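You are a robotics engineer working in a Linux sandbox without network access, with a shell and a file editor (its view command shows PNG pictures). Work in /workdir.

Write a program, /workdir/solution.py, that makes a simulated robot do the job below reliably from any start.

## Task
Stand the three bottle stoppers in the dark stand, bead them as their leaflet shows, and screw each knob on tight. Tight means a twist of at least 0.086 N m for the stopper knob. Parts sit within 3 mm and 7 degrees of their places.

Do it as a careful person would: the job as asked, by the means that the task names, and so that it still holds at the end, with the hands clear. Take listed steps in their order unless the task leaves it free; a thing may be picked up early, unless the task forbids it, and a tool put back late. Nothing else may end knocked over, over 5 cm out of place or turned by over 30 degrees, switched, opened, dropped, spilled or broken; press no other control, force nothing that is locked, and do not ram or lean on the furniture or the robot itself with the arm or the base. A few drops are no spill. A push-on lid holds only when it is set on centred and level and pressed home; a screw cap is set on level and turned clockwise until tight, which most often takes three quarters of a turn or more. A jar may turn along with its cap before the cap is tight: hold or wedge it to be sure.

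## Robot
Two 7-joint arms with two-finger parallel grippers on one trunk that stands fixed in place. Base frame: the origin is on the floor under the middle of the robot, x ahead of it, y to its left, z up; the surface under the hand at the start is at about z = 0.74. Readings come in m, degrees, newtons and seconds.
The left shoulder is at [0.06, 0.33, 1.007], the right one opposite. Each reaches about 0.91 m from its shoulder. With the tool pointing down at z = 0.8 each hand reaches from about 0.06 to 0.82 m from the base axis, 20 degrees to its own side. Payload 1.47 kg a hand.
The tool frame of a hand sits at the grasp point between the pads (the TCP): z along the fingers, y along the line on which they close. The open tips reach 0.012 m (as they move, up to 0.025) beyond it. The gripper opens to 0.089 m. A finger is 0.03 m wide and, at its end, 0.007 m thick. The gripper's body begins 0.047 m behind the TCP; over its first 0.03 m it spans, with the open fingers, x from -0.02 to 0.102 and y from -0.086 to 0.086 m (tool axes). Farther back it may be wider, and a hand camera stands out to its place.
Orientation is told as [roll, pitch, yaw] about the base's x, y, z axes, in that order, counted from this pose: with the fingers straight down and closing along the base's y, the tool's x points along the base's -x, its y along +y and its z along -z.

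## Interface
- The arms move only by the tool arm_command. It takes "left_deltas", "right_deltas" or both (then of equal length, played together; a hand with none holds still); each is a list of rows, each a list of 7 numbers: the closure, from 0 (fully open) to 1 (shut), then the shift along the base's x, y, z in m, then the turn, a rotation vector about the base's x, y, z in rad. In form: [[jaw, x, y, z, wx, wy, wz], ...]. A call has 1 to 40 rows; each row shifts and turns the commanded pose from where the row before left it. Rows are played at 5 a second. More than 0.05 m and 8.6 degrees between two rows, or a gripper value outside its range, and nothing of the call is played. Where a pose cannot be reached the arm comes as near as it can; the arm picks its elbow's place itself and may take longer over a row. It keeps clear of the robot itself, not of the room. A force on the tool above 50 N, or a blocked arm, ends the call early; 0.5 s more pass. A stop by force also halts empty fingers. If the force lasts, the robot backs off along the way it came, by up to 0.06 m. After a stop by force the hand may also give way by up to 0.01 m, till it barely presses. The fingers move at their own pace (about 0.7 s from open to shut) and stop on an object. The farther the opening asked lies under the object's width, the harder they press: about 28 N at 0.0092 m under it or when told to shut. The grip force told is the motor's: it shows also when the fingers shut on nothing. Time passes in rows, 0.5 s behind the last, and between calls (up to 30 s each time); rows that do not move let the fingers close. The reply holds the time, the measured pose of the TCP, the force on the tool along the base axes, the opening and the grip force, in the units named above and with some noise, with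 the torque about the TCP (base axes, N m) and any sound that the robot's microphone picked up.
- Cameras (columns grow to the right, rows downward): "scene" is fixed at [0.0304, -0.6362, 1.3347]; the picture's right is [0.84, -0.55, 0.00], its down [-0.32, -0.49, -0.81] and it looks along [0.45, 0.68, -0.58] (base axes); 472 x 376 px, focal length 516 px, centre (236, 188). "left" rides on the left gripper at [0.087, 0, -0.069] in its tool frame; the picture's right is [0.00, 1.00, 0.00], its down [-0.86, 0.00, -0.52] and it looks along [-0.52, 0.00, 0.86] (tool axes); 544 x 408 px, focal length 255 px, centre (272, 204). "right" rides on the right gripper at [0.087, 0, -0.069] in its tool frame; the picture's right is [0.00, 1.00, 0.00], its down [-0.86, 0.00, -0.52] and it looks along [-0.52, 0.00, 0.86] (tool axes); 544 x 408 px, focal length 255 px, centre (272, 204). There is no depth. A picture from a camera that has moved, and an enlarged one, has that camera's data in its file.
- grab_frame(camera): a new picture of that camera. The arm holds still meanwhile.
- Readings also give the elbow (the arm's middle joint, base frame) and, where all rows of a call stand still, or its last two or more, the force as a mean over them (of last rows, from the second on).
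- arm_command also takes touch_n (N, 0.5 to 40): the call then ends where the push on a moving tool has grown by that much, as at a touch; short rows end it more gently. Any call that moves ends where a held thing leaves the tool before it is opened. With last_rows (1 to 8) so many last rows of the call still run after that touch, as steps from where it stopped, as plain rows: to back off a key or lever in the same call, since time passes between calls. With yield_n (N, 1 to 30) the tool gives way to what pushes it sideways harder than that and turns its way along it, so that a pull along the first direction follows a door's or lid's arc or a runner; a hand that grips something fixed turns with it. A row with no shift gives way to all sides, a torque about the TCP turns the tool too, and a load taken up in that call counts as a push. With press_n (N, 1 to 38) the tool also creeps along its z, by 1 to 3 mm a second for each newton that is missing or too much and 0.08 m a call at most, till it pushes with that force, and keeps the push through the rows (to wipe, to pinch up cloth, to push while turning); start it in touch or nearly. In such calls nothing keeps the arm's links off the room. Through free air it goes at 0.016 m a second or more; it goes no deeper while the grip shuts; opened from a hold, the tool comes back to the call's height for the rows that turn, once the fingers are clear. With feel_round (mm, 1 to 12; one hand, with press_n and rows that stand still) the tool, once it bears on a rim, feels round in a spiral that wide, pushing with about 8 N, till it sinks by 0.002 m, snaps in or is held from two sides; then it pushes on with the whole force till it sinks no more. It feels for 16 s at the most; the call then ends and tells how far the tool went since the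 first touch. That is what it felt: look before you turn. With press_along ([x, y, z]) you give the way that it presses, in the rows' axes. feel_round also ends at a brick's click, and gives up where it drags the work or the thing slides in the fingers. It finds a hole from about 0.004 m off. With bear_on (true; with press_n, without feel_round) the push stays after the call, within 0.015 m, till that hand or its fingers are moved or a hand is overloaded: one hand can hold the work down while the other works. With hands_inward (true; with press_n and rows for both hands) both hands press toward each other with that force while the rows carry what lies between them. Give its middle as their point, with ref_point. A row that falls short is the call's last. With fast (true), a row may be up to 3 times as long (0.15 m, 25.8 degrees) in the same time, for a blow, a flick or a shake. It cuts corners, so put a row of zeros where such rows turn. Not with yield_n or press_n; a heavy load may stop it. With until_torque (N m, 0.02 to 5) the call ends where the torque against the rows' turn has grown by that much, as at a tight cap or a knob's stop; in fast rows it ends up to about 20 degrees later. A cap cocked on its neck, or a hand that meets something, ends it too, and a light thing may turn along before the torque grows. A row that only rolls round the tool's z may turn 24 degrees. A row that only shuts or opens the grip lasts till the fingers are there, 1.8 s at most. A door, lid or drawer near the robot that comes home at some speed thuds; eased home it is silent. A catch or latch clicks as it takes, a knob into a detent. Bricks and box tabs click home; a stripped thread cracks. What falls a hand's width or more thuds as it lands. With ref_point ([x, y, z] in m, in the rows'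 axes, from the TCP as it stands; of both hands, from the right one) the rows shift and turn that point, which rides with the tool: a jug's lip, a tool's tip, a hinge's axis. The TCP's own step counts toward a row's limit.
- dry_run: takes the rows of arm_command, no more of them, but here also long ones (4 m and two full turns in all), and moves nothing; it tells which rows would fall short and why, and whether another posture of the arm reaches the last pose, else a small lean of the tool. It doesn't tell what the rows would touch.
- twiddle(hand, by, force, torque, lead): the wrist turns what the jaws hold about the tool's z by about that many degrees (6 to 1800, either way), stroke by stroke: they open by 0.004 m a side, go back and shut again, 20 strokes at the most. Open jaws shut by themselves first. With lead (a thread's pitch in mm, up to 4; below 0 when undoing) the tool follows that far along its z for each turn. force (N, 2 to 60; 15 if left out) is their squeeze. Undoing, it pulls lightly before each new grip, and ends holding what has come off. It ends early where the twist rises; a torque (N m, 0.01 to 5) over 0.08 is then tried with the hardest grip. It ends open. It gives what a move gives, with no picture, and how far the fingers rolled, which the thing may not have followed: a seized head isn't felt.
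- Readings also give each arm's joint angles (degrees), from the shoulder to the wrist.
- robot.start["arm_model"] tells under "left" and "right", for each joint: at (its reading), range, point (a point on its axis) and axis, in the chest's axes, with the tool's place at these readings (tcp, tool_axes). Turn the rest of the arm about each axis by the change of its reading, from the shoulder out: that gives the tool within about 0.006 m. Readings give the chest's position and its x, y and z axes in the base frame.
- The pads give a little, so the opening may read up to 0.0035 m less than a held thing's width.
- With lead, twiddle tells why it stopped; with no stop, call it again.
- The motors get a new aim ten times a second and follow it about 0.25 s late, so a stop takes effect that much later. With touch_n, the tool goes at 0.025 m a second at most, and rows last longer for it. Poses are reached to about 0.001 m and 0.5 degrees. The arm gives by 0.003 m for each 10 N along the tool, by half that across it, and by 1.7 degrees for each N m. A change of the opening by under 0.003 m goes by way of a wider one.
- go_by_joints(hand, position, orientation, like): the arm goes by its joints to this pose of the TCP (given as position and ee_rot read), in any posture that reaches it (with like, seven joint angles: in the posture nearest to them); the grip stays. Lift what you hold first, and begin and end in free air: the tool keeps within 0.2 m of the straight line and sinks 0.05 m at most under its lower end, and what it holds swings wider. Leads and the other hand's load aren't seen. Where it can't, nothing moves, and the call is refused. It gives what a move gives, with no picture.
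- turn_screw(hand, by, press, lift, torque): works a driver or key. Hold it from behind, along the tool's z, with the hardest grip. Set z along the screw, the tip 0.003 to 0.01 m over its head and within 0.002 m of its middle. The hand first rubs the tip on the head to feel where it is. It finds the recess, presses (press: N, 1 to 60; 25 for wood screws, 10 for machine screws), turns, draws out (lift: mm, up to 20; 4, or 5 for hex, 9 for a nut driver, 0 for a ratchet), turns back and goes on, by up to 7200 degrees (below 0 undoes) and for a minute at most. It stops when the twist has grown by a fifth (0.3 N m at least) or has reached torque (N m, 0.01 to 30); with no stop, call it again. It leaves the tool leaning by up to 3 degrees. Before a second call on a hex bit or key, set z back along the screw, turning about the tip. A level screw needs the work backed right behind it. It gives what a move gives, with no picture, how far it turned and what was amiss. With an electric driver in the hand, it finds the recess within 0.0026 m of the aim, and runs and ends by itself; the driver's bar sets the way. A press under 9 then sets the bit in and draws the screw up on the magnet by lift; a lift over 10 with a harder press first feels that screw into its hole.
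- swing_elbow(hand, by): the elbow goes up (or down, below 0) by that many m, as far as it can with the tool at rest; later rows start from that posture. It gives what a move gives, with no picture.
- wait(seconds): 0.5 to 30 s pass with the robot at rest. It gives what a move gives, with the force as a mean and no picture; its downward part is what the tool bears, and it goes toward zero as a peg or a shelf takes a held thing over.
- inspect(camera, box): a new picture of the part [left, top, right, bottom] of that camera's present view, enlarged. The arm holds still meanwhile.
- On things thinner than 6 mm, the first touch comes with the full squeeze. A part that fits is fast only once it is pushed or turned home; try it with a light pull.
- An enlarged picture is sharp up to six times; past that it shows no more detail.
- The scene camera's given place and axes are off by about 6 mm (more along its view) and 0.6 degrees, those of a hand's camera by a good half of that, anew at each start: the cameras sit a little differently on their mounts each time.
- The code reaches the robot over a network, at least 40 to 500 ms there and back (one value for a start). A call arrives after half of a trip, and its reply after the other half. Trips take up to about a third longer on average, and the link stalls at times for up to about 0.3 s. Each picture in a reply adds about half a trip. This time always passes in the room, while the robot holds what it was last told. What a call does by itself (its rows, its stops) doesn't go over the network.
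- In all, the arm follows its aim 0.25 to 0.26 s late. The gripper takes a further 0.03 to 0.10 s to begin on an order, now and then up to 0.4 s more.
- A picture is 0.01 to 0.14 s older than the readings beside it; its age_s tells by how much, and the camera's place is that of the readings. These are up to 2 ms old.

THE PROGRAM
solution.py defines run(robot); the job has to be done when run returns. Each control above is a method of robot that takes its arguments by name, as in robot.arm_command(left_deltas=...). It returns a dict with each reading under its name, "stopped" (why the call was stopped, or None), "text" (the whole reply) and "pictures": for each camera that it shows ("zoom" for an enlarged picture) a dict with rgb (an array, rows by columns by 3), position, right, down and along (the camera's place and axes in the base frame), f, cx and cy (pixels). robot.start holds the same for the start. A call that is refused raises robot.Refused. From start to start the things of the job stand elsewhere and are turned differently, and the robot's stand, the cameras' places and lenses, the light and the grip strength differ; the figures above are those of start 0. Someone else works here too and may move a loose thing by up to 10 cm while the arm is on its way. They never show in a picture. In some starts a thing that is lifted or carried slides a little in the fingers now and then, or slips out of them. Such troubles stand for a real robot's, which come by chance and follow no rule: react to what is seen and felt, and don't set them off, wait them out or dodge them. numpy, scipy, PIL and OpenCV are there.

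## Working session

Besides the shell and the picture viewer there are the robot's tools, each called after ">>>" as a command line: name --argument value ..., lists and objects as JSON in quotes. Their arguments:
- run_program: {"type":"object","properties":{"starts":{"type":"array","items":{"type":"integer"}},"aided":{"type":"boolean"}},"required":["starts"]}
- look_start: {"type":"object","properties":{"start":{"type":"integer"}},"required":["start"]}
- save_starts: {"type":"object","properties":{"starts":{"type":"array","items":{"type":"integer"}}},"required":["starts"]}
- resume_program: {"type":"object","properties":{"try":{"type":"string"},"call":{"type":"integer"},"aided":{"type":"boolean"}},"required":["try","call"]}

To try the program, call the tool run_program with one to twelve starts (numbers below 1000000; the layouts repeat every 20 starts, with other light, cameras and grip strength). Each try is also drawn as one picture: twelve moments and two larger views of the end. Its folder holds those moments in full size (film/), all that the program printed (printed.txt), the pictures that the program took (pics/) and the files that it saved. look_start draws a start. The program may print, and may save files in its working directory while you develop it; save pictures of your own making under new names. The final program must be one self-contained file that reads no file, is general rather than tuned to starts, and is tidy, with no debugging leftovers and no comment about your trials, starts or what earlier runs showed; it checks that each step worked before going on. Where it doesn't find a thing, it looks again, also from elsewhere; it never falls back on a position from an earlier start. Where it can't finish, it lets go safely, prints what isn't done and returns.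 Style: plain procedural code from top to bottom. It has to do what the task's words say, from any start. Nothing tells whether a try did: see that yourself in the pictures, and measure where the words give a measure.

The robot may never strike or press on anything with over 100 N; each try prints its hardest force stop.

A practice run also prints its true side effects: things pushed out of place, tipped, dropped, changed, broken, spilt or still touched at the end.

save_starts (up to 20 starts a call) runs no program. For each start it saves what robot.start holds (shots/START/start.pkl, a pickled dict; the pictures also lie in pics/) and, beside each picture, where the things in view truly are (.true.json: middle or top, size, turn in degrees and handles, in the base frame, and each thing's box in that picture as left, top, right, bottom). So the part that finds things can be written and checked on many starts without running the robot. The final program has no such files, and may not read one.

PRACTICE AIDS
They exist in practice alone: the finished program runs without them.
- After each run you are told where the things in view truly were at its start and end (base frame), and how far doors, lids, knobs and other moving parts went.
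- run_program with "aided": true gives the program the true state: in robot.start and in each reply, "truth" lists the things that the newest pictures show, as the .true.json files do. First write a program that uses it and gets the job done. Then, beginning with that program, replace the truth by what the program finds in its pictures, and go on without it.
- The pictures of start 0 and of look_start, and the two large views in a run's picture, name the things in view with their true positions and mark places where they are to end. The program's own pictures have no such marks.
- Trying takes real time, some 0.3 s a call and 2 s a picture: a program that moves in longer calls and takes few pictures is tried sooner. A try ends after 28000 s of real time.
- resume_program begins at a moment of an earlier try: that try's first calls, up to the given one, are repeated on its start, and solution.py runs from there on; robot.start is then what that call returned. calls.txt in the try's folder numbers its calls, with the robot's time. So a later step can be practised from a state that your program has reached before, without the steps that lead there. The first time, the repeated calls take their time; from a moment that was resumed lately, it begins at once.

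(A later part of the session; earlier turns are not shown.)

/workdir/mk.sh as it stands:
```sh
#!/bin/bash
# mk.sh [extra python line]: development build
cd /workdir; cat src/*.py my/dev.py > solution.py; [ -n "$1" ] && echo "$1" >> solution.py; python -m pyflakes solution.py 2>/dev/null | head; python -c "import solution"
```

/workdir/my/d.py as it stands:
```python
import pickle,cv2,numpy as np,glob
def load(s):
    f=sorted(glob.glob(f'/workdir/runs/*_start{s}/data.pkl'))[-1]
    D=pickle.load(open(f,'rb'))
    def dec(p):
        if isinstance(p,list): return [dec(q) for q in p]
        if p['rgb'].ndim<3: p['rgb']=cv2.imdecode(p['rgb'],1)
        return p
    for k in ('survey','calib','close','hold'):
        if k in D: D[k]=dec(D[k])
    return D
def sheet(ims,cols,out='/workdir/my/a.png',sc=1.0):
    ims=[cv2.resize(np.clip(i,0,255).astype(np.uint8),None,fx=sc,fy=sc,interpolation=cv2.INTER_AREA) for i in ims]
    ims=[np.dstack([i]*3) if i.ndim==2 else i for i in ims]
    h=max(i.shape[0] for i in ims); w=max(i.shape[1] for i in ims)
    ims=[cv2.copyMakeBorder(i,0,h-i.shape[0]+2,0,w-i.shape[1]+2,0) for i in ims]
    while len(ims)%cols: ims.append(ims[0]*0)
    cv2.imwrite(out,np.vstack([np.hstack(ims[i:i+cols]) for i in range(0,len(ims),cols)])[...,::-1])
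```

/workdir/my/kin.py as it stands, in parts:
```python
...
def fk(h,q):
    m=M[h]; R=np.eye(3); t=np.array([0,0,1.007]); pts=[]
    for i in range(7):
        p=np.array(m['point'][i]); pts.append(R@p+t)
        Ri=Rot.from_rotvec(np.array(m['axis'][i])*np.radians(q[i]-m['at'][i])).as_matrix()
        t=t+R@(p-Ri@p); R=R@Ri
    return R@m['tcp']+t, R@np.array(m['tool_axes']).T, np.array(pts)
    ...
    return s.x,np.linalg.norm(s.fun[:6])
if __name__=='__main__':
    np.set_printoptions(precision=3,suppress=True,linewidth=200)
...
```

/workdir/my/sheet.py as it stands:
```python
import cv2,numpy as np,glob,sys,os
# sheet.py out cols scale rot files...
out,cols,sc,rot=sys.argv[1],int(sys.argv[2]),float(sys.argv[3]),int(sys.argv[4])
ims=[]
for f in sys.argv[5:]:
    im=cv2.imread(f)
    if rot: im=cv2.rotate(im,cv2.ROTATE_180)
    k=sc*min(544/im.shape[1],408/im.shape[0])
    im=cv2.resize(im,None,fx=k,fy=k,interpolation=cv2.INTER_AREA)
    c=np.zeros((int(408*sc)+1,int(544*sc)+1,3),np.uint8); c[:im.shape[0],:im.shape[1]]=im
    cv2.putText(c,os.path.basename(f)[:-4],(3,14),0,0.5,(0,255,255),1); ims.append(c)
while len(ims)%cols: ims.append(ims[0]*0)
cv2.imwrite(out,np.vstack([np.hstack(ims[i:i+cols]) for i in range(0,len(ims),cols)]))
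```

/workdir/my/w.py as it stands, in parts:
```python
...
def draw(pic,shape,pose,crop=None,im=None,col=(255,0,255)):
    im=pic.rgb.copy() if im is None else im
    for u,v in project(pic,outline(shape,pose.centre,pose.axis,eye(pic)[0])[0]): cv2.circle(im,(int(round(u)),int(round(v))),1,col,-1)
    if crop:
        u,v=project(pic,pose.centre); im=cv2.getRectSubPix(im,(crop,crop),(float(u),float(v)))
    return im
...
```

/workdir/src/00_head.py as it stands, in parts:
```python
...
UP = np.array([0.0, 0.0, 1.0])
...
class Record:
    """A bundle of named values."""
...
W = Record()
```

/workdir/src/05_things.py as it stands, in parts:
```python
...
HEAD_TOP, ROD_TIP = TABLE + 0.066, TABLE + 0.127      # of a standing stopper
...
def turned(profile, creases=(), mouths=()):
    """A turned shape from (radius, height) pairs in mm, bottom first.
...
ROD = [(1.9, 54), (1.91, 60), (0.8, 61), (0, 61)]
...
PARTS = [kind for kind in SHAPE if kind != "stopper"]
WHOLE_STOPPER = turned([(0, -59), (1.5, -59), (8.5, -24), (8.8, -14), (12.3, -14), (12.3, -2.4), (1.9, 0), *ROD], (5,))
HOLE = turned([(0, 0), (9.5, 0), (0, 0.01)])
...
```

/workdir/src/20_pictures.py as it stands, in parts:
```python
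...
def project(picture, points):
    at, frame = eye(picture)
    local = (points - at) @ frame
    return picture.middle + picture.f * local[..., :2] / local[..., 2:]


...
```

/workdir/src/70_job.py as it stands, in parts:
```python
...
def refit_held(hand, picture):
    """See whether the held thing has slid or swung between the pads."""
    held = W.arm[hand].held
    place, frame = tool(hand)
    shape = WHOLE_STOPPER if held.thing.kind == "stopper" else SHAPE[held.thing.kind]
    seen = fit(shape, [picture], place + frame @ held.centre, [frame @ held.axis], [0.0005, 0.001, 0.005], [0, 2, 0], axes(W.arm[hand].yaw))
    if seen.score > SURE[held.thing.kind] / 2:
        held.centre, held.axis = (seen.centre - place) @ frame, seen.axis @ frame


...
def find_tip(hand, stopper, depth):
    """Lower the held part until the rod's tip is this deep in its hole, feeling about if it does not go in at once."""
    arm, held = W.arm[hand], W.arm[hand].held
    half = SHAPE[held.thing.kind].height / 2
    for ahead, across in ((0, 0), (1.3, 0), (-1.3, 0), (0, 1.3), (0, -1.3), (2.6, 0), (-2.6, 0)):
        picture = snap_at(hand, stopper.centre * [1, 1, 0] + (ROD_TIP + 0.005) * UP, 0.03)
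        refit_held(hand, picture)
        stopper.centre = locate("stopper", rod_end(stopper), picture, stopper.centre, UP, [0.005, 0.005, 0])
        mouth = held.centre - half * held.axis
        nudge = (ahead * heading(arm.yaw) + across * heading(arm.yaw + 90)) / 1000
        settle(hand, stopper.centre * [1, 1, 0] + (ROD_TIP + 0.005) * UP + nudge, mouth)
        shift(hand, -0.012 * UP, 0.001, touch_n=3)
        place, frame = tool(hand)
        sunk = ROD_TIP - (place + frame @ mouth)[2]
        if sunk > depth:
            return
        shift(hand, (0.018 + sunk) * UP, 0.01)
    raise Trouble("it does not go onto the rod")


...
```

```bash
cd /workdir && cut -c1-190 runs/019_start0/log.txt; cat > my/f.py <<'E'
# f.py run out-size fit numbers or who-names : draw fits
from w import *
import pickle
def loadrun(run):
    R=pickle.load(open(glob.glob(f'/workdir/runs/{run}*/dev.pkl')[0],'rb')); W.cast=R['cast']; W.mount=R['mount']; return R
def pic(R,n):
    p=R['pics'][n]
    if 'rec' not in p: p['rec']=Record(hand=p['hand'],rgb=cv2.imdecode(p['jpg'],1).astype(np.float32),at=p['at'],axes=p['axes'],f=p['f'],middle=p['middle'],edges=None,n=n,tool=p['tool'],truth=p['truth'])
    return p['rec']
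if __name__=='__main__':
    R=loadrun(sys.argv[1]); size=int(sys.argv[2]); ims={}
    for i,f in enumerate(R['fits']):
        if str(i) in sys.argv[3:] or f['who'] in sys.argv[3:]:
            W.mount=f['mount']
            for n in f['pics']:
                p=pic(R,n); im=ims.setdefault(n,[p.rgb.copy(),project(p,f['centre'])])[0]
                draw(p,Record(**f['shape']),Record(centre=f['centre'],axis=f['axis']),im=im)
    out=[]
    for n,(im,uv) in ims.items():
        im=cv2.resize(im,(size*4//3,size),interpolation=cv2.INTER_AREA); cv2.putText(im,'p%d'%n,(3,14),0,0.5,(255,255,0),1); out.append(im)
    sheet(out,max(1,1650//(size*4//3)))
E
cd my; python f.py 019 300 refit_held find_tip check_on_rod
```

```text
   7.1 == finding the things
  37.8 survey stand [390. -26.] 82 holder [485.  -15.5] wh0.83(441,-266) wh0.72(312,-85) wh0.67(263,83) gr0.65(299,-8) kn0.64(574,-65) bl0.60(333,-271) kn0.58(226,-126) or0.58(551,-180) go0.
  80.4 calib right [-0.5  1.8  1.7  5.5 -4.7  2.3] [391. -24. 792.] 82.1
 107.6 calib left [-0.9 -1.2  3.1 -9.2  4.5  0.9] [391.7 -24.3 792. ] 82.4
 107.6 survey stand [391.7 -24.3] 82 holder [485.  -14.5] wh0.83(441,-263) wh0.77(312,-84) wh0.75(260,83) gr0.73(297,-7) kn0.71(573,-64) kn0.60(225,-125) bl0.60(332,-269) go0.59(303,132) or0
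 107.6 == standing stopper 1
 129.9   fit#29 stand_stopper stopper p16 0.22 moved [-1.1  1.3  0. ] lean 0 err [ 1.9 -0.4  0. ]
 134.2   at stand_stopper left [488.  39. 907.] yaw 180 pitch 0 cost 0.0 off [-0.5 -1.1  0.6] J [ 22  13  14 112  -4  56  37]
 134.2   fit#30 grip stopper p17 0.21 moved [-0.6  0.1  0. ] lean 0 err [ 1.3 -0.3  0. ]
 155.2   at stand_stopper left [399.  33. 926.] yaw 180 pitch 0 cost 0.0 off [-1.2  0.4  0.3] J [ 24  -1  17 126   0  56  40]
 155.2   fit#31 stand_stopper hole p18 0.53 moved [ 0.4 -0.2  0. ] lean 0
 155.2   fit#32 refit_held whole p18 0.03 moved [-0.1  0.1 -1.2] lean 2 err [ 0.3  0.6 -0.9]
 166.5   stop stand_stopper {'touch_n': 4} stopped in row 8 (left hand): the force on the tool changed  z 0.8515 F [-0.3, 0.3, 0.5]
 172.0   fit#33 stand_stopper stopper p19 0.24 moved [0. 0. 0.] lean 0 err [1.9 0.1 0. ]
 172.0 == standing stopper 2
 175.4   fit#34 stand_stopper stopper p20 0.22 moved [-1.4  1.2  0. ] lean 0 err [ 1.6 -0.3  0. ]
 179.3   at stand_stopper left [484. -13. 907.] yaw 179 pitch 0 cost 0.0 off [0.2 0.9 0.1] J [ 25  18  16 105  -6  58  43]
 179.3   fit#35 grip stopper p21 0.19 moved [0.2 0.2 0. ] lean 0 err [ 1.8 -0.1  0. ]
 200.3   at stand_stopper left [392. -24. 927.] yaw 179 pitch 0 cost 0.0 off [-0.4  0.1  0.8] J [ 28   5  19 118  -2  57  49]
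 200.3   fit#36 stand_stopper hole p22 0.56 moved [0.3 0.1 0. ] lean 0
 200.3   fit#37 refit_held whole p22 0.03 moved [-0.3  0.3 -0.8] lean 2 err [ 1.2  0.  -1. ]
 211.7   stop stand_stopper {'touch_n': 4} stopped in row 9 (left hand): the force on the tool changed  z 0.8517 F [0.5, 1.2, -0.2]
 217.6   fit#38 stand_stopper stopper p23 0.25 moved [ 0. -0.  0.] lean 0 err [ 1.1 -0.2  0. ]
 217.6 == standing stopper 3
 220.7   fit#39 stand_stopper stopper p24 0.22 moved [-1.6  1.3  0. ] lean 0 err [ 0.3 -0.1  0. ]
 224.6   at stand_stopper left [479. -65. 907.] yaw 180 pitch 0 cost 0.0 off [ 0.2 -0.3  0.7] J [29 24 17 96 -8 61 48]
 224.6   fit#40 grip stopper p25 0.20 moved [0.3 0.2 0. ] lean 0 err [0.6 0.1 0. ]
 243.3   at stand_stopper left [384. -82. 927.] yaw 180 pitch 0 cost 0.0 off [ 0.1  0.6 -0.3] J [ 33  13  20 108  -5  60  56]
 243.3   fit#41 stand_stopper hole p26 0.55 moved [-0.2  0.1  0. ] lean 0
 243.3   fit#42 refit_held whole p26 0.04 moved [ 0.6 -0.   0.4] lean 2 err [ 1.6 -0.1  0.1]
 254.9   stop stand_stopper {'touch_n': 4} stopped in row 9 (left hand): the force on the tool changed  z 0.8518 F [0.1, -0.2, 0.1]
 260.4   fit#43 stand_stopper stopper p27 0.19 moved [ 0.5 -0.3  0. ] lean 0 err [1.4 0.  0. ]
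 260.4 == gold bead on stopper 1
 268.9   fit#45 rest_pose gold p29 0.65 moved [ 0.  0. -0.] lean 1 err [ 0.6  0.4 -0.4]
 279.0   at fetch left [303. 132. 799.] yaw 180 pitch 0 cost 8.0 off [-0.7  0.3  0.3] J [ 26 -11  14 160   5  30  36]
 280.0   fit#46 grip gold p30 0.88 moved [ 0.7 -0.1  0. ] lean 0 err [1.2 0.3 0. ]
 298.8   at over_rod left [400.  33. 912.] yaw 180 pitch 0 cost 0.0 off [ 0.   0.5 -0.1] J [ 27   0  14 126   0  54  41]
 298.8   fit#47 refit_held gold p31 0.84 moved [-0.8  0.4 -0.8] lean 0 err [ 1.   0.1 -0.9]
 298.8   fit#48 find_tip stopper p31 0.12 moved [0.1 0.3 0. ] lean 0 err [1.9 0.4 0. ]
 315.8   fit#49 check_on_rod gold p32 0.60 moved [ 0.5 -0.1  0. ] lean 0 err [1.4 0.3 0. ]
 315.8 == white bead on stopper 2
 328.8   fit#51 rest_pose white p34 0.85 moved [-0. -0. -0.] lean 0 err [0.3 0.4 0.2]
 328.8   fit#53 rest_pose knob p34 0.42 moved [-0.3  2.4 -0.3] lean 170 err [ 0.3  1.6 -1.4]
 340.9   at fetch right [ 442. -264.  799.] yaw -179 pitch 0 cost 6.4 off [-0.9  0.4  0.3] J [ -4   3  13 146  -1  32  11]
 341.9   fit#54 grip white p35 0.61 moved [-0.2 -0.1  0. ] lean 0 err [0.1 0.3 0. ]
 362.7   at over_rod right [392. -24. 912.] yaw -179 pitch 0 cost 0.0 off [-0.5 -0.2  0.1] J [ 11   0  32 126   0  53  43]
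 362.7   fit#55 refit_held white p36 0.54 moved [-0.5 -0.1 -0.4] lean 0 err [ 0.1 -0.5 -0.3]
 362.7   fit#56 find_tip stopper p36 0.13 moved [-1.   0.1  0. ] lean 0 err [ 0.  -0.2  0. ]
 380.0   fit#57 check_on_rod white p37 0.39 moved [-0.4  0.7  0. ] lean 0 err [0.6 0.5 0. ]
 380.0 == green bead on stopper 3
 387.7   fit#59 rest_pose green p39 1.09 moved [0. 0. 0.] lean 1 err [ 0.1  0.4 -0.1]
 397.8   at fetch right [297.  -6. 798.] yaw -129 pitch 0 cost 6.4 off [-1.  -0.5  1.8] J [ 15   6  38 143  -7  32   9]
 398.8   fit#60 grip green p40 0.71 moved [ 0.1 -0.1  0. ] lean 0 err [0.3 0.3 0. ]
 419.0   at over_rod right [384. -82. 911.] yaw -150 pitch 0 cost 0.1 off [-0.6  1.1  0.9] J [  7  -9  30 135   6  53   3]
 419.0   fit#61 refit_held green p41 0.81 moved [-0.5 -0.4  0.3] lean 0 err [ 0.2 -0.4  0.2]
 419.0   fit#62 find_tip stopper p41 0.11 moved [-1.1 -0.1  0. ] lean 0 err [ 0.2 -0.1  0. ]
 433.8   fit#63 check_on_rod green p42 0.55 moved [0.6 0.6 0. ] lean 0 err [0.8 0.6 0. ]
```

View /workdir/my/a.png

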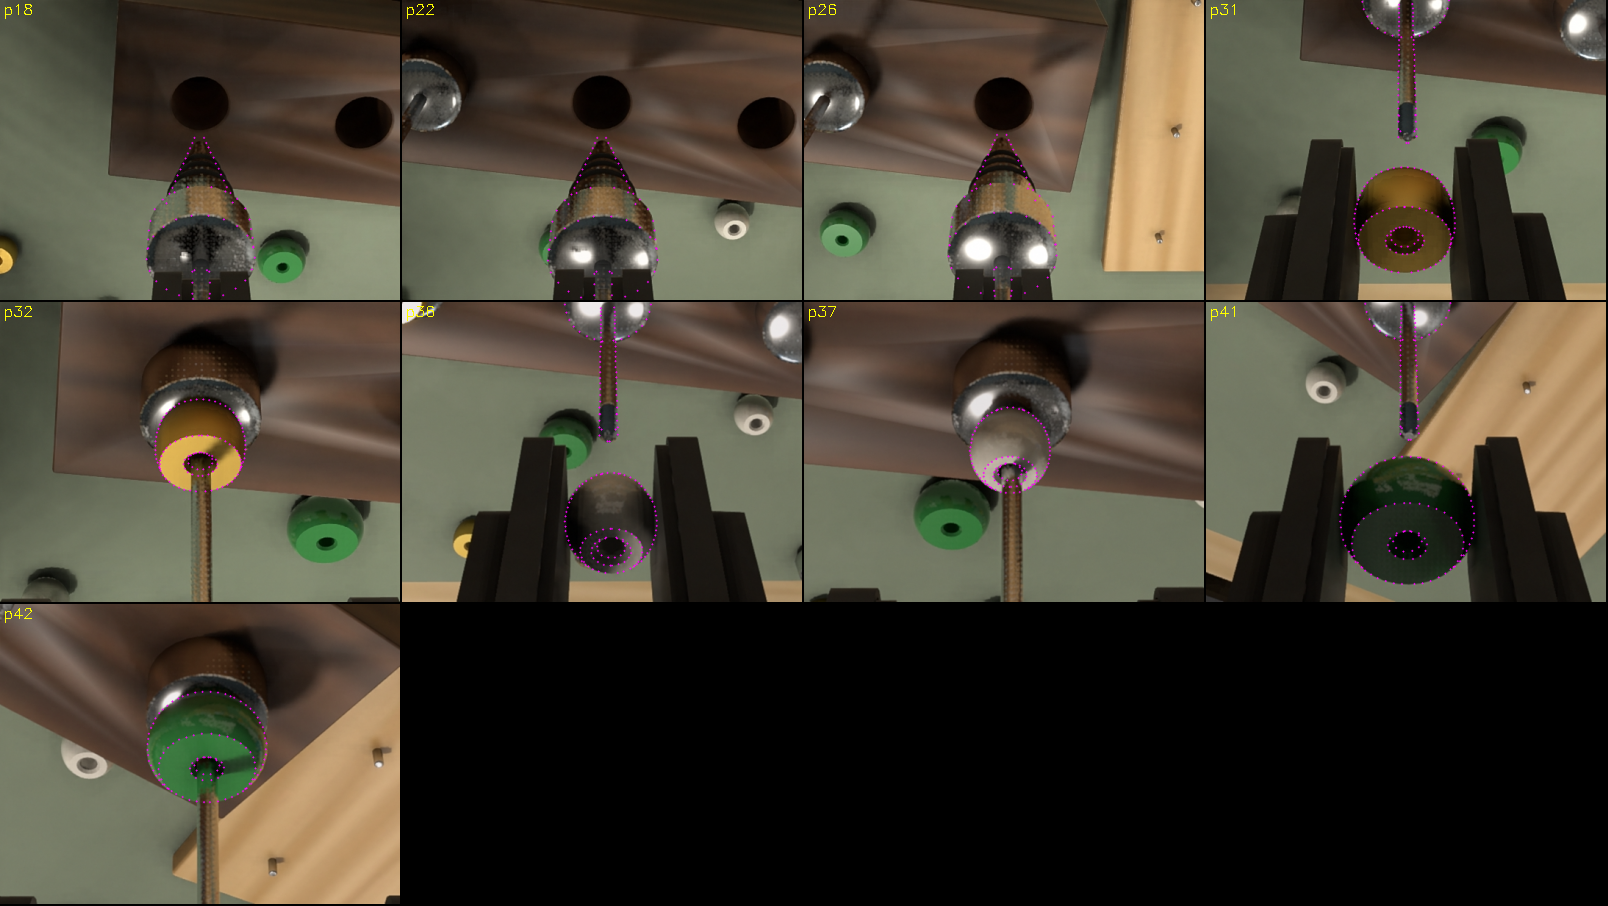

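```bash
cd /workdir && python - <<'E'
s=open('src/05_things.py').read()
s=s.replace('''WHOLE_STOPPER = turned([(0, -59), (1.5, -59), (8.5, -24), (8.8, -14), (12.3, -14), (12.3, -2.4), (1.9, 0), *ROD], (5,))''','''CONE_AND_HEAD = turned([(0, -59), (1.5, -59), (8.5, -24), (8.8, -14), (12.3, -14), (12.3, -2.4), (1.9, 0), (0, 0)], (5,))''')
open('src/05_things.py','w').write(s)
s=open('src/70_job.py').read()
s=s.replace("(ROD_TIP + 0.005) * UP, 0.03)","(ROD_TIP - 0.012) * UP, 0.038)")
open('src/70_job.py','w').write(s)
E
sed -i 's/WHOLE_STOPPER/CONE_AND_HEAD/g' src/*.py my/dev.py; ./mk.sh
```

```text
(no output)
```

>>> run_program --starts '[100,103,108,109,117,106]' --aided true

```text
start 100: the simulator could not run this start; take another

start 103: the simulator could not run this start; take another

start 108: the program ran to its end; ended at 224 s after 137 calls; force stops 0; side effects: none; picture: runs/020_start108/film.png
truly, at the start (base frame, m): dark stopper stand middle [0.45, 0.059, 0.766], turned -91.0 degrees; bottle stopper middle [0.55, 0.114, 0.807], turned -73.0 degrees; gold disc bead middle [0.26, 0.245, 0.745], turned 96.0 degrees; blue ball bead middle [0.508, -0.203, 0.75], turned -163.0 degrees; gold disc bead middle [0.635, 0.238, 0.745], turned -137.0 degrees; white ball bead middle [0.33, 0.027, 0.747], turned 39.0 degrees; bottle stopper middle [0.566, 0.064, 0.807], turned -73.0 degrees; white ball bead middle [0.283, 0.041, 0.747], turned -72.0 degrees; orange ball bead middle [0.434, -0.203, 0.753], turned -68.0 degrees; white ball bead middle [0.259, 0.208, 0.747], turned -73.0 degrees; bottle stopper middle [0.581, 0.015, 0.807], turned -73.0 degrees; green ring bead middle [0.307, -0.099, 0.746], turned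 70.0 degrees; gold disc bead middle [0.358, 0.349, 0.745], turned -129.0 degrees; red barrel bead middle [0.368, 0.104, 0.751], turned 102.0 degrees; gold disc bead middle [0.658, -0.078, 0.745], turned 16.0 degrees; stopper knob middle [0.602, -0.097, 0.749], turned -82.0 degrees
truly, at the end (base frame, m): dark stopper stand middle [0.45, 0.059, 0.766], turned -91.0 degrees; bottle stopper middle [0.523, 0.116, 0.796], turned -91.0 degrees; gold disc bead middle [0.26, 0.245, 0.745], turned 96.0 degrees; blue ball bead middle [0.508, -0.203, 0.75], turned -163.0 degrees; gold disc bead middle [0.635, 0.238, 0.745], turned -137.0 degrees; white ball bead middle [0.33, 0.027, 0.747], turned 39.0 degrees; bottle stopper middle [0.565, 0.065, 0.807], turned -73.0 degrees; white ball bead middle [0.283, 0.041, 0.747], turned -72.0 degrees; orange ball bead middle [0.434, -0.203, 0.753], turned -68.0 degrees; white ball bead middle [0.259, 0.208, 0.747], turned -73.0 degrees; bottle stopper middle [0.581, 0.015, 0.807], turned -73.0 degrees; green ring bead middle [0.307, -0.099, 0.746], turned 70.0 degrees; gold disc bead middle [0.358, 0.349, 0.745], turned -129.0 degrees; red barrel bead middle [0.368, 0.104, 0.751], turned 102.0 degrees; gold disc bead middle [0.658, -0.078, 0.745], turned 16.0 degrees; stopper knob middle [0.602, -0.097, 0.749], turned -82.0 degrees
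standing stopper 1: the hole is not where it should be
standing stopper 1: the stoppers are not to be seen
standing stopper 1: the stoppers are not to be seen
standing stopper 1: the stoppers are not to be seen
Not done: standing stopper 1, standing stopper 2, standing stopper 3, gold bead on stopper 1, white bead on stopper 2, green bead on stopper 3, blue bead on stopper 1, orange bead on stopper 2, gold bead on stopper 3, gold bead on stopper 1, white bead on stopper 2, red bead on stopper 3, white bead on stopper 1, gold bead on stopper 3, knob on stopper 1, knob on stopper 2, knob on stopper 3
time 223.7 calls 137 real 255

start 109: the simulator could not run this start; take another

start 117: the program ran to its end; ended at 378 s after 225 calls; force stops 0; side effects: none; picture: runs/020_start117/film.png
truly, at the start (base frame, m): dark stopper stand middle [0.457, -0.027, 0.766], turned -89.0 degrees; bottle stopper middle [0.6, 0.052, 0.807], turned -92.0 degrees; gold disc bead middle [0.563, 0.116, 0.745], turned -33.0 degrees; blue ball bead middle [0.449, -0.178, 0.759], turned 37.0 degrees; gold disc bead middle [0.563, 0.243, 0.745], turned -88.0 degrees; white ball bead middle [0.389, -0.061, 0.747], turned -127.0 degrees; bottle stopper middle [0.598, 0.0, 0.807], turned -92.0 degrees; white ball bead middle [0.381, 0.018, 0.747], turned -2.0 degrees; orange ball bead middle [0.291, -0.086, 0.753], turned 69.0 degrees; white ball bead middle [0.347, -0.024, 0.747], turned 122.0 degrees; bottle stopper middle [0.596, -0.052, 0.807], turned -92.0 degrees; green ring bead middle [0.525, -0.081, 0.746], turned -180.0 degrees; gold disc bead middle [0.366, 0.074, 0.745], turned 96.0 degrees; red barrel bead middle [0.3, -0.271, 0.751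], turned -131.0 degrees; gold disc bead middle [0.372, -0.278, 0.745], turned 122.0 degrees; stopper knob middle [0.439, -0.256, 0.749], turned -10.0 degrees
truly, at the end (base frame, m): dark stopper stand middle [0.455, -0.026, 0.766], turned -88.0 degrees; bottle stopper middle [0.453, 0.032, 0.807], turned -93.0 degrees; gold disc bead middle [0.563, 0.116, 0.745], turned -33.0 degrees; blue ball bead middle [0.586, -0.317, 0.748], turned 95.0 degrees; gold disc bead middle [0.563, 0.243, 0.745], turned -88.0 degrees; white ball bead middle [0.389, -0.061, 0.747], turned -127.0 degrees; bottle stopper middle [0.455, -0.026, 0.807], turned -94.0 degrees; white ball bead middle [0.381, 0.018, 0.747], turned -2.0 degrees; orange ball bead middle [0.291, -0.086, 0.753], turned 69.0 degrees; white ball bead middle [0.347, -0.024, 0.747], turned 122.0 degrees; bottle stopper middle [0.384, -0.19, 0.764], turned -167.0 degrees; green ring bead middle [0.525, -0.081, 0.746], turned -180.0 degrees; gold disc bead middle [0.366, 0.074, 0.745], turned 96.0 degrees; red barrel bead middle [0.3, -0.271, 0.751], turned -131.0 degrees; gold disc bead middle [0.372, -0.278, 0.745], turned 122.0 degrees; stopper knob middle [0.438, -0.256, 0.749], turned -12.0 degrees
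standing stopper 3: the hole is not where it should be
standing stopper 3: the stopper is not where it should be
standing stopper 3: the stopper is not where it should be
standing stopper 3: the stopper is not where it should be
Not done: standing stopper 3, gold bead on stopper 1, white bead on stopper 2, green bead on stopper 3, blue bead on stopper 1, orange bead on stopper 2, gold bead on stopper 3, gold bead on stopper 1, white bead on stopper 2, red bead on stopper 3, white bead on stopper 1, gold bead on stopper 3, knob on stopper 1, knob on stopper 2, knob on stopper 3
time 378.4 calls 225 real 428

start 106: the simulator could not run this start; take another
```

```bash
cd /workdir; ls -la runs/020*/ | head -50; free -m; for s in 108 117; do grep -n -B6 -A8 '!!' runs/020_start$s/log.txt | cut -c1-200 | head -24; done
```

```text
runs/020_start100/:
total 140
drwxr-xr-x  4 agent agent  4096 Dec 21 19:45 .
drwxr-xr-x 35 agent agent  4096 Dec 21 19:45 ..
drwxr-xr-x  2 agent agent 36864 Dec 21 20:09 .link
-rw-r--r--  1 agent agent 12874 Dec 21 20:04 log.txt
drwxr-xr-x  2 agent agent  4096 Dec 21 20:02 pics
-rw-r--r--  1 agent agent   246 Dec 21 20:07 printed.txt
-rw-r--r--  1 agent agent 66950 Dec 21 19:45 solution.py

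runs/020_start103/:
total 148
drwxr-xr-x  4 agent agent  4096 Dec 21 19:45 .
drwxr-xr-x 35 agent agent  4096 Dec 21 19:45 ..
drwxr-xr-x  2 agent agent 36864 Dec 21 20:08 .link
-rw-r--r--  1 agent agent 13613 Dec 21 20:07 log.txt
drwxr-xr-x  2 agent agent 12288 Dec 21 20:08 pics
-rw-r--r--  1 agent agent   235 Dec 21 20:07 printed.txt
-rw-r--r--  1 agent agent 66950 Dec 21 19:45 solution.py

runs/020_start106/:
total 144
drwxr-xr-x  4 agent agent  4096 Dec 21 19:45 .
drwxr-xr-x 35 agent agent  4096 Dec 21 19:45 ..
drwxr-xr-x  2 agent agent 36864 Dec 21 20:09 .link
-rw-r--r--  1 agent agent 13926 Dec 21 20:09 log.txt
drwxr-xr-x  2 agent agent 12288 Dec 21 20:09 pics
-rw-r--r--  1 agent agent     0 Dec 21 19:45 printed.txt
-rw-r--r--  1 agent agent 66950 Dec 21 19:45 solution.py

runs/020_start108/:
total 12820
drwxr-xr-x  4 agent agent     4096 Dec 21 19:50 .
drwxr-xr-x 35 agent agent     4096 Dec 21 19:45 ..
-rw-r--r--  1 agent agent     2909 Jan  1  1970 calls.txt
-rw-r--r--  1 agent agent 11563009 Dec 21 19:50 dev.pkl
drwxr-xr-x  2 agent agent     4096 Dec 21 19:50 film
-rw-r--r--  1 agent agent  1460570 Jan  1  1970 film.png
-rw-r--r--  1 agent agent     1416 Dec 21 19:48 log.txt
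drwxr-xr-x  2 agent agent     4096 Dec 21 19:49 pics
-rw-r--r--  1 agent agent      636 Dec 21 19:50 printed.txt
-rw-r--r--  1 agent agent    66950 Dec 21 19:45 solution.py

runs/020_start109/:
total 144
drwxr-xr-x  4 agent agent  4096 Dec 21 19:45 .
drwxr-xr-x 35 agent agent  4096 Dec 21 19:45 ..
drwxr-xr-x  2 agent agent 36864 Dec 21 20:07 .link
-rw-r--r--  1 agent agent 14680 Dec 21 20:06 log.txt
drwxr-xr-x  2 agent agent 12288 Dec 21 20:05 pics
               total        used        free      shared  buff/cache   available
Mem:            3987         354        3597          13         260        3633
Swap:              0           0           0
6-  91.9 == standing stopper 1
7- 114.4   fit#29 stand_stopper stopper p16 0.24 moved [1.7 0.2 0. ] lean 0 err [-0.4  1.4  0. ]
8- 117.6   at stand_stopper left [550. 115. 907.] yaw 180 pitch 0 cost 0.0 off [ 0.8  0.6 -0.3] J [ 19  16   5 107  -2  57  25]
9- 117.6   fit#30 grip stopper p17 0.22 moved [-0.  -0.2  0. ] lean 0 err [-0.5  1.2  0. ]
10- 133.0   at stand_stopper left [438. 118. 927.] yaw 180 pitch 0 cost 0.0 off [ 0.5 -0.5  0.6] J [ 21  -4   8 128   0  56  29]
11- 133.0   fit#31 stand_stopper hole p18 -0.02 moved [ 9.2 -1.1  0. ] lean 0
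12: 133.0 !!  standing stopper 1 the hole is not where it should be ['locate']
24- 192.3 == standing stopper 3
25- 202.1   fit#39 stand_stopper stopper p24 0.19 moved [-1.4  1.3  0. ] lean 0 err [ 0.6 -0.2  0. ]
26- 205.4   at stand_stopper right [597. -52. 907.] yaw -179 pitch 0 cost 0.0 off [-0.2 -0.9  0.9] J [ 12  30  19  88 -10  64  34]
27- 205.4   fit#40 grip stopper p25 0.17 moved [-0.4  0.1  0. ] lean 0 err [ 0.2 -0.1  0. ]
28- 223.7   at stand_stopper right [446. -84. 926.] yaw -179 pitch 0 cost 0.0 off [0.2 0.1 2.9] J [ 11   0  22 123   0  57  32]
29- 223.7   fit#41 stand_stopper hole p26 0.01 moved [-5.9 -7.8  0. ] lean 0
30: 223.7 !!  standing stopper 3 the hole is not where it should be ['locate']
31- 255.0 survey stand [446. -26.] 90 holder [598.5  -1.5] wh0.82(381,18) go0.82(564,242) wh0.80(389,-61) wh0.80(347,-23) go0.78(366,74) go0.77(565,115) go0.69(371,-276) wh0.67(599,194) kn0.66(490,284
32- 273.9   fit#42 stand_stopper stopper p35 -0.03 moved [ 6.6 -6.4  0. ] lean 0
33: 273.9 !!  standing stopper 3 the stopper is not where it should be ['locate']
34- 305.4 survey stand [446. -26.] 90 holder [598.5  -1.5] wh0.84(381,18) go0.83(564,242) wh0.82(389,-61) wh0.80(347,-23) go0.79(366,74) go0.76(565,115) kn0.70(490,284) go0.68(371,-276) re0.65(299,-27
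35- 323.6   fit#43 stand_stopper stopper p44 -0.03 moved [ 7.1 -7.1  0. ] lean 0
36: 323.6 !!  standing stopper 3 the stopper is not where it should be ['locate']
37- 355.0 survey stand [446. -26.] 90 holder [598.5  -1.5] wh0.87(381,18) wh0.81(389,-61) go0.81(565,242) wh0.81(347,-23) go0.79(366,74) go0.75(565,115) go0.67(371,-276) kn0.66(490,284) gr0.65(527,-81
38- 372.8   fit#44 stand_stopper stopper p53 -0.04 moved [  5.8 -10.9   0. ] lean 0
39: 372.8 !!  standing stopper 3 the stopper is not where it should be ['locate']
```

```bash
cd /workdir && for s in 100 103 106 109; do echo "--- $s"; cat runs/020_start$s/printed.txt; grep '!!\|SOUND\|survey\|calib' runs/020_start$s/log.txt | cut -c1-130; tail -2 runs/020_start$s/log.txt | cut -c1-150; done; head -6 runs/020_start108/log.txt | cut -c1-120;  head -6 runs/020_start117/log.txt | cut -c1-120; ps aux --sort=-rss | head -5 | cut -c1-150; dmesg 2>/dev/null | tail -3
```

```text
--- 100
knob on stopper 1: no clear pose is in reach
knob on stopper 1: no clear pose is in reach
knob on stopper 1: no clear pose is in reach
knob on stopper 1: no clear pose is in reach
Not done: knob on stopper 1, knob on stopper 2, knob on stopper 3
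  37.0 survey stand [390. -24.] 84 holder [483.5 -12.5] gr0.67(297,-6) wh0.66(258,84) wh0.64(442,-265) go0.60(301,132) wh0.58(313,
  80.3 calib right [-0.7  0.9  9.   0.7  2.  -5.3] [390.  -24.1 792. ] 82.2
 107.3 calib left [-2.2 -0.7 -1.2  2.7 -0.7 -0.2] [389.6 -22.9 792. ] 82.2
 107.3 survey stand [389.6 -22.9] 82 holder [483.5 -14. ] wh0.78(441,-263) wh0.76(259,85) wh0.75(310,-84) gr0.71(296,-6) go0.68(30
 946.1 !!  knob on stopper 1 no clear pose is in reach ['over_rod', 'go_to_best', 'go_to_best']
 944.8   stop hold_head {'touch_n': 1.5} stopped in row 11 (right hand): the force on the tool change z 0.8182 F [-0.3, 0.0, 0.9]
 946.1 !!  knob on stopper 1 no clear pose is in reach ['over_rod', 'go_to_best', 'go_to_best']
--- 103
green bead on stopper 3: the green is not where it should be
red bead on stopper 3: the fingers did not get hold of it
red bead on stopper 3: the fingers did not get hold of it
red bead on stopper 3: the fingers did not get hold of it
  32.7 survey stand [410.  -2.] 144 holder [610.  -29.5] wh0.84(552,-181) wh0.79(650,267) go0.74(394,108) kn0.70(651,-166) go0.66(
  75.8 calib right [-0.7  0.1 -4.5  5.5  2.7  2.1] [414.    0.2 792. ] 145.5
  99.6 calib left [ 1.1 -4.   4.7  2.2 -1.8 -5.3] [415.  -0. 792.] 145.8
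  99.6 survey stand [415.  -0.] 146 holder [613. -28.] wh0.87(554,-182) wh0.79(653,267) kn0.72(656,-167) go0.72(398,110) wh0.71(59
 398.4 !!  green bead on stopper 3 the green is not where it should be ['fetch', 'grip', 'locate']
 433.3 survey stand [415.  -0.] 146 holder [613. -28.] wh0.77(653,266) gr0.73(537,-71) kn0.71(655,-167) wh0.70(594,187) go0.68(415
 827.4 !!  red bead on stopper 3 the fingers did not get hold of it ['fetch', 'grip']
 860.3 survey stand [415.  -0.] 146 holder [613. -28.] kn0.74(655,-167) wh0.70(594,186) wh0.63(547,18) kn0.59(674,142) re0.55(393,
 959.7 !!  red bead on stopper 3 the fingers did not get hold of it ['fetch', 'grip']
 992.7 survey stand [415.  -0.] 146 holder [613. -28.] kn0.72(655,-167) wh0.72(595,187) wh0.60(547,18) kn0.59(674,142) re0.54(393,
1083.8 !!  red bead on stopper 3 the fingers did not get hold of it ['fetch', 'grip']
1082.1   stop grip {'touch_n': 4} stopped in row 7 (right hand): the force on the tool changed z 0.7720 F [-0.9, -0.1, 1.1]
1083.8 !!  red bead on stopper 3 the fingers did not get hold of it ['fetch', 'grip']
--- 106
  33.0 survey stand [326. -18.] 0 holder [475. -37.] wh0.83(359,-314) re0.71(497,-313) gr0.70(557,-138) go0.68(542,125) kn0.66(302
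  74.7 calib right [ 0.5  0.9 -3.3 10.4  8.1 -2.8] [321.9 -18.2 792. ] 0.6
  98.0 calib left [-2.3  0.4  5.7 -3.4  0.9  0.6] [322.7 -17.7 792. ] 0.4
  98.0 survey stand [322.7 -17.7] 0 holder [476.  -37.5] gr0.86(559,-139) wh0.80(364,-319) wh0.80(375,-77) go0.77(541,126) go0.72(
 994.1   fit#135 rest_pose white p95 0.27 moved [0.  0.  0.2] lean 53 err [ 5.2 -5.6 -7.2]
 994.1   fit#137 rest_pose knob p95 0.45 moved [0.2 0.1 0.4] lean 2 err [0.8 0.6 0.8]
--- 109
  36.4 survey stand [498.  32.] 80 holder [594.5 105.5] wh0.84(346,-209) wh0.73(371,304) go0.69(589,-86) go0.68(388,-37) go0.67(58
  81.8 calib right [2.2 2.3 1.5 0.9 0.7 0.6] [497.2  34.3 792. ] 78.2
 107.1 calib left [-2.4 -0.2 -7.2  2.2 -4.6  1.3] [496.   33.8 792. ] 78.2
 107.1 survey stand [496.   33.8] 78 holder [597. 107.] wh0.84(344,-212) wh0.82(375,311) go0.80(388,-39) go0.79(588,-88) go0.76(58
1105.0   stop find_tip {'touch_n': 3} stopped in row 12 (right hand): the force on the tool change z 0.8905 F [-0.5, 0.2, 0.4]
1114.9   stop screw_knob {'touch_n': 3} stopped in row 7 (right hand): the force on the tool changed z 0.8917 F [-0.2, 0.2, -1.2]
   6.7 == finding the things
  30.8 survey stand [438.  58.] 90 holder [564.5  64. ] wh0.72(281,40) kn0.72(553,316) go0.64(634,237) gr0.63(307,-97) w
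  70.3 calib right [ 1.7  4.4 -3.3  3.2 -0.1  4.5] [449.2  58.5 792. ] 88.5
  91.9 calib left [-1.  -0.2  2.8  4.8 -1.8 -3.4] [449.4  59.9 792. ] 88.6
  91.9 survey stand [438.  60.] 90 holder [563.   65.5] wh0.77(282,42) kn0.72(554,317) wh0.71(328,28) re0.68(368,104) gr
  91.9 == standing stopper 1
   7.0 == finding the things
  33.1 survey stand [444. -28.] 90 holder [595.5  -3. ] go0.79(563,242) wh0.68(597,194) wh0.67(377,16) go0.67(367,-278) 
  74.9 calib right [-1.2 -2.6 -4.3  0.9 -5.2 -1. ] [456.8 -26.6 792. ] 91.2
  98.8 calib left [ 3.2  0.3 -1.6  4.5 -6.2 -5.8] [458.1 -26.8 792. ] 91.3
  98.8 survey stand [446. -26.] 90 holder [598.5  -1.5] wh0.84(381,18) go0.81(565,242) wh0.81(347,-23) wh0.81(389,-61) g
  98.8 == standing stopper 1
USER       PID %CPU %MEM    VSZ   RSS TTY      STAT START   TIME COMMAND
root         1  0.1  0.2  61956 11328 ?        S<Ll 17:16   0:19 /process_api --firecracker-init --addr 0.0.0.0:2024 --max-ws-buffer-size 32768 --bloc
agent      439  0.0  0.1   6164  5176 ?        Ss   17:17   0:00 bash /dev/fd/3
agent     3785  0.0  0.1   7112  4224 ?        R    20:10   0:00 ps aux --sort=-rss
```

```bash
cd /workdir && tail -9 runs/020_start100/log.txt | cut -c1-170; echo; tail -12 runs/020_start109/log.txt | cut -c1-170; echo; grep -A14 '== green' runs/020_start103/log.txt | cut -c1-170;  grep -A9 '== red' runs/020_start103/log.txt | cut -c1-170; echo; grep -A16 '== blue' runs/020_start109/log.txt | cut -c1-170; cat runs/020_start10[0369]/log.txt | grep 'stop find_tip' | wc -l
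```

```text
 877.1 == knob on stopper 1
 885.1   fit#119 rest_pose white p85 0.19 moved [ 0.   0.  -1.2] lean 66 err [-0.2  2.3  5. ]
 885.1   fit#121 rest_pose knob p85 0.45 moved [-0.  -0.3 -0.4] lean 2 err [-0.6  1.7 -0.3]
 902.0   at fetch left [572. -62. 798.] yaw 239 pitch 0 cost 5.7 off [ 1.1 -1.3 -1. ] J [ 32  46   8  79  -7  56 101]
 903.1   fit#122 grip knob p86 0.35 moved [ 0.1 -0.2  0. ] lean 0 err [-0.6  1.5  0. ]
 920.5   at screw_knob left [366. 233. 920.] yaw 269 pitch 0 cost 0.1 off [ 1.1 -0.5  0.9] J [ 19 -26  -1 150  -1  56 108]
 928.9   at hold_head right [365.  70. 843.] yaw -49 pitch -55 cost 6.3 off [-1.9  0.1  0.9] J [ 48  42  32  94 -59  98 -30]
 944.8   stop hold_head {'touch_n': 1.5} stopped in row 11 (right hand): the force on the tool change z 0.8182 F [-0.3, 0.0, 0.9]
 946.1 !!  knob on stopper 1 no clear pose is in reach ['over_rod', 'go_to_best', 'go_to_best']

1028.9   fit#132 rest_pose white p96 0.23 moved [-0.1 -0.2  0.2] lean 19 err [-2.7 -0.  -0.4]
1028.9   fit#134 rest_pose knob p96 0.44 moved [0.  0.  0.1] lean 3 err [ 0.2 -0.5 -0.2]
1047.0   at fetch right [ 459. -226.  798.] yaw -180 pitch 0 cost 5.7 off [-2.2  0.2 -1.7] J [ -2   7  16 141  -4  32  17]
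1048.0   fit#135 grip knob p97 0.37 moved [0.  0.3 0. ] lean 0 err [ 0.2 -0.3  0. ]
1070.0   at screw_knob right [ 476. -109.  920.] yaw -19 pitch 0 cost 0.4 off [0.  0.6 0.6] J [   9    4   19  121   -2   56 -131]
1076.9   at hold_head left [497. 139. 843.] yaw 279 pitch -55 cost 0.4 off [ 0.6 -0.5 -1.1] J [  6  13  -1 135  81  53  40]
1092.1   stop hold_head {'touch_n': 1.5} stopped in row 10 (left hand): the force on the tool changed z 0.8181 F [-0.4, 0.2, 0.4]
1096.7   at over_rod right [505.  91. 912.] yaw 0 pitch 0 cost 0.2 off [-0.5  0.8  0.6] J [  25   33   25   84  -14   66 -128]
1096.7   fit#136 refit_held knob p99 0.41 moved [ 0.1 -0.8 -0.3] lean 0 err [ 0.4 -1.  -0.7]
1096.7   fit#137 find_tip rod p99 0.43 moved [-1.2 -0.   0. ] lean 0 err [-0.4 -1.   0. ]
1105.0   stop find_tip {'touch_n': 3} stopped in row 12 (right hand): the force on the tool change z 0.8905 F [-0.5, 0.2, 0.4]
1114.9   stop screw_knob {'touch_n': 3} stopped in row 7 (right hand): the force on the tool changed z 0.8917 F [-0.2, 0.2, -1.2]

 325.3 == green bead on stopper 3
 331.7   fit#61 rest_pose green p39 0.66 moved [ 0. -0. -0.] lean 41 err [ 0.5  0.8 -0.6]
 344.0   fit#63 rest_pose green p41 0.54 moved [-0.  0.  0.] lean 41 err [ 0.4  0.8 -0.8]
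 358.1   at fetch right [ 339. -116.  806.] yaw -84 pitch 30 cost 22.8 off [1.3 1.  0.8] J [  68   -8  -40  158   56   28 -119]
 358.9   fit#64 grip green p42 0.74 moved [ 0.2 -0.2  0. ] lean 41 err [ 0.6  0.6 -0.3]
 371.2   at set_down right [ 576. -150.  794.] yaw -105 pitch 70 cost 4.4 off [-1.3  0.6  1.3] J [  38   46  -45  121  110   91 -149]
 379.8   stop set_down {'touch_n': 2} stopped in row 11 (right hand): the force on the tool change z 0.7637 F [-0.9, -0.2, 1.6]
 389.9   fit#66 rest_pose green p44 0.96 moved [-0. -0. -0.] lean 1 err [0.  0.8 0.1]
 397.6   at fetch right [ 581. -136.  798.] yaw -100 pitch 0 cost 6.4 off [ 0.7 -0.1 -0.5] J [ 70  49 -60 104  50  59 -91]
 398.4   fit#67 grip green p45 -0.01 moved [ 1.6 -4.6  0. ] lean 0
 398.4 !!  green bead on stopper 3 the green is not where it should be ['fetch', 'grip', 'locate']
 433.3 survey stand [415.  -0.] 146 holder [613. -28.] wh0.77(653,266) gr0.73(537,-71) kn0.71(655,-167) wh0.70(594,187) go0.68(415,-272) go0.65(545,81) bl0.64(612,134) wh
 455.5   fit#69 rest_pose green p55 1.04 moved [-0.  0.  0.] lean 0 err [0.4 0.  0. ]
 465.6   at fetch right [536. -70. 798.] yaw -249 pitch 0 cost 6.4 off [-0.3 -1.6  1.6] J [ 14  27  15 111 -10  43 105]
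 466.4   fit#70 grip green p56 0.87 moved [0.2 0.3 0. ] lean 0 err [0.6 0.3 0. ]
 752.9 == red bead on stopper 3
 758.8   fit#107 rest_pose red p85 0.53 moved [ 0.  0. -0.] lean 93 err [ 0.7  0.9 -1.5]
 769.3   fit#109 rest_pose red p87 0.39 moved [-0. -0. -0.] lean 92 err [ 0.5  0.4 -0.6]
 788.1   fit#111 rest_pose red p89 0.47 moved [-0. -0. -0.] lean 92 err [-0.   0.3 -0.2]
 802.5   fit#113 rest_pose red p91 0.50 moved [-0.  0.  0.] lean 86 err [-0.2  0.3 -1. ]
 818.6   at fetch right [400. -75. 796.] yaw -71 pitch 70 cost 24.1 off [-0.3  1.5 -0.8] J [ 113  -81 -112  136  -15   36 -100]
 819.4   fit#114 grip red p92 0.49 moved [ 0.1 -0.3  0. ] lean 86 err [-0.1 -0.  -0.8]
 825.8   stop grip {'touch_n': 4} stopped in row 7 (right hand): the force on the tool changed z 0.7724 F [-0.7, -0.3, -0.1]
 827.4 !!  red bead on stopper 3 the fingers did not get hold of it ['fetch', 'grip']
 860.3 survey stand [415.  -0.] 146 holder [613. -28.] kn0.74(655,-167) wh0.70(594,186) wh0.63(547,18) kn0.59(674,142) re0.55(393,-59) go0.34(507,182) wh0.29(346,394) go0

 415.2 == blue bead on stopper 1
 422.6   fit#66 rest_pose blue p44 0.47 moved [ 0. -0.  0.] lean 63 err [-0.5 -0.6  0.7]
 434.2   fit#68 rest_pose blue p46 0.43 moved [-0. -0.  0.] lean 64 err [-0.6 -0.4  0.4]
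 448.6   at fetch right [ 300. -180.  801.] yaw -179 pitch 0 cost 42.8 off [-1.3  4.4  2.1] J [-86  38 111 162 -52  47  70]
 449.7   fit#69 grip blue p47 0.22 moved [0.5 0.4 0. ] lean 64 err [-0.1  0.  -0.2]
 471.2   at set_down right [385.  30. 800.] yaw -254 pitch 0 cost 2.4 off [0.7 2.6 1.1] J [-86 -26 132 123  29  42 103]
 480.9   stop set_down {'touch_n': 2} stopped in row 11 (right hand): the force on the tool change z 0.7697 F [0.4, 0.1, -0.7]
 491.0   fit#71 rest_pose blue p49 0.43 moved [ 0. -0. -0.] lean 63 err [-0.1 -0.8  0.1]
 503.4   fit#73 rest_pose blue p51 0.45 moved [-0.  0. -0.] lean 64 err [-0.1 -0.9 -0.3]
 513.7   at fetch right [376.  32. 801.] yaw -16 pitch 0 cost 18.3 off [-1.8 -1.8 -1. ] J [ -93  -21  142  125   21   40 -129]
 514.7   fit#74 grip blue p52 0.41 moved [-0.3 -0.4  0. ] lean 64 err [-0.4 -1.3 -0.2]
 536.9   at set_down right [393.  63. 795.] yaw -119 pitch 65 cost 2.2 off [ 0.1 -1.   0.7] J [ -91  -24  139  144  161   52 -158]
 546.8   stop set_down {'touch_n': 2} stopped in row 11 (right hand): the force on the tool change z 0.7648 F [0.1, 0.3, 0.7]
 559.1   fit#76 rest_pose blue p54 0.72 moved [0. 0. 0.] lean 0 err [-0.2 -1.1  0.3]
 567.9   at fetch right [400.  74. 800.] yaw -119 pitch 0 cost 5.7 off [-0.1  1.3 -0. ] J [-78 -42 121 112  45  53 -40]
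 568.8   fit#77 grip blue p55 0.53 moved [0.1 0.2 0. ] lean 0 err [-0.1 -0.9  0. ]
 588.1   at over_rod right [507.  91. 913.] yaw -160 pitch 0 cost 0.0 off [ 0.1  1.3 -0.1] J [-94 -50 114  81  46  78  -2]
3
```

```bash
cd /workdir/my && python -c "
from kin import *
np.set_printoptions(precision=3,suppress=True,linewidth=200)
for h,q in (('right',[113,-81,-112,136,-15,36,-100]),('right',[38,46,-45,121,110,91,-149]),('right',[-86,38,111,162,-52,47,70]),('right',[-91,-24,139,144,161,52,-158]),('right',[-94,-50,114,81,46,78,-2]),('left',[6,13,-1,135,81,53,40]),('right',[48,42,32,94,-59,98,-30])):
    p,R,pts=fk(h,np.array(q,float)); print(q,p,'elbow',pts[3],'j5,6,7',pts[4],pts[5],pts[6])
"; grep 'at fetch' ../runs/020_start103/log.txt | tail -2 | cut -c1-160; grep 'stop grip' ../runs/020_start103/log.txt | cut -c1-160; ls ../runs/020_start103/pics/*.png | sed -n '95,97p'; python sheet.py a.png 3 1 0 $(ls ../runs/020_start103/pics/*zoom.png | sed -n '89p;92p;93p')
```

```text
[113, -81, -112, 136, -15, 36, -100] [ 0.404 -0.075  0.797] elbow [ 0.219 -0.58   1.033] j5,6,7 [ 0.402 -0.315  0.895] [ 0.402 -0.315  0.895] [ 0.447 -0.209  0.85 ]
[38, 46, -45, 121, 110, 91, -149] [ 0.577 -0.158  0.791] elbow [ 0.269 -0.214  1.184] j5,6,7 [ 0.481 -0.347  0.938] [ 0.481 -0.347  0.938] [ 0.538 -0.293  0.843]
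[-86, 38, 111, 162, -52, 47, 70] [ 0.297 -0.172  0.805] elbow [ 0.12  -0.492  1.25 ] j5,6,7 [ 0.271 -0.244  1.051] [ 0.271 -0.244  1.051] [ 0.296 -0.172  0.954]
[-91, -24, 139, 144, 161, 52, -158] [0.394 0.064 0.799] elbow [ 0.097 -0.175  1.259] j5,6,7 [ 0.272 -0.09   0.966] [ 0.272 -0.09   0.966] [ 0.326 -0.054  0.861]
[-94, -50, 114, 81, 46, 78, -2] [0.506 0.094 0.914] elbow [ 0.124 -0.096  1.179] j5,6,7 [0.435 0.068 1.161] [0.435 0.068 1.161] [0.507 0.093 1.064]
[6, 13, -1, 135, 81, 53, 40] [0.5   0.142 0.841] elbow [0.176 0.319 1.281] j5,6,7 [0.423 0.298 1.031] [0.423 0.298 1.031] [0.479 0.262 0.928]
[48, 42, 32, 94, -59, 98, -30] [0.362 0.07  0.843] elbow [ 0.193 -0.141  1.195] j5,6,7 [0.226 0.171 1.038] [0.226 0.171 1.038] [0.283 0.164 0.929]
 950.8   at fetch right [400. -75. 796.] yaw -71 pitch 70 cost 24.1 off [-0.1  0.8 -1.5] J [ 113  -80 -113  136  -14   36 -101]
1074.9   at fetch right [399. -75. 796.] yaw -71 pitch 70 cost 23.9 off [ 0.9  0.7 -1.5] J [-69  87  68 136 -24  38 -93]
 825.8   stop grip {'touch_n': 4} stopped in row 7 (right hand): the force on the tool changed z 0.7724 F [-0.7, -0.3, -0.1]
 958.0   stop grip {'touch_n': 4} stopped in row 7 (right hand): the force on the tool changed z 0.7723 F [0.2, 0.2, 0.4]
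1082.1   stop grip {'touch_n': 4} stopped in row 7 (right hand): the force on the tool changed z 0.7720 F [-0.9, -0.1, 1.1]
../runs/020_start103/pics/585_zoom.png
../runs/020_start103/pics/591_zoom.png
../runs/020_start103/pics/603_zoom.png
```

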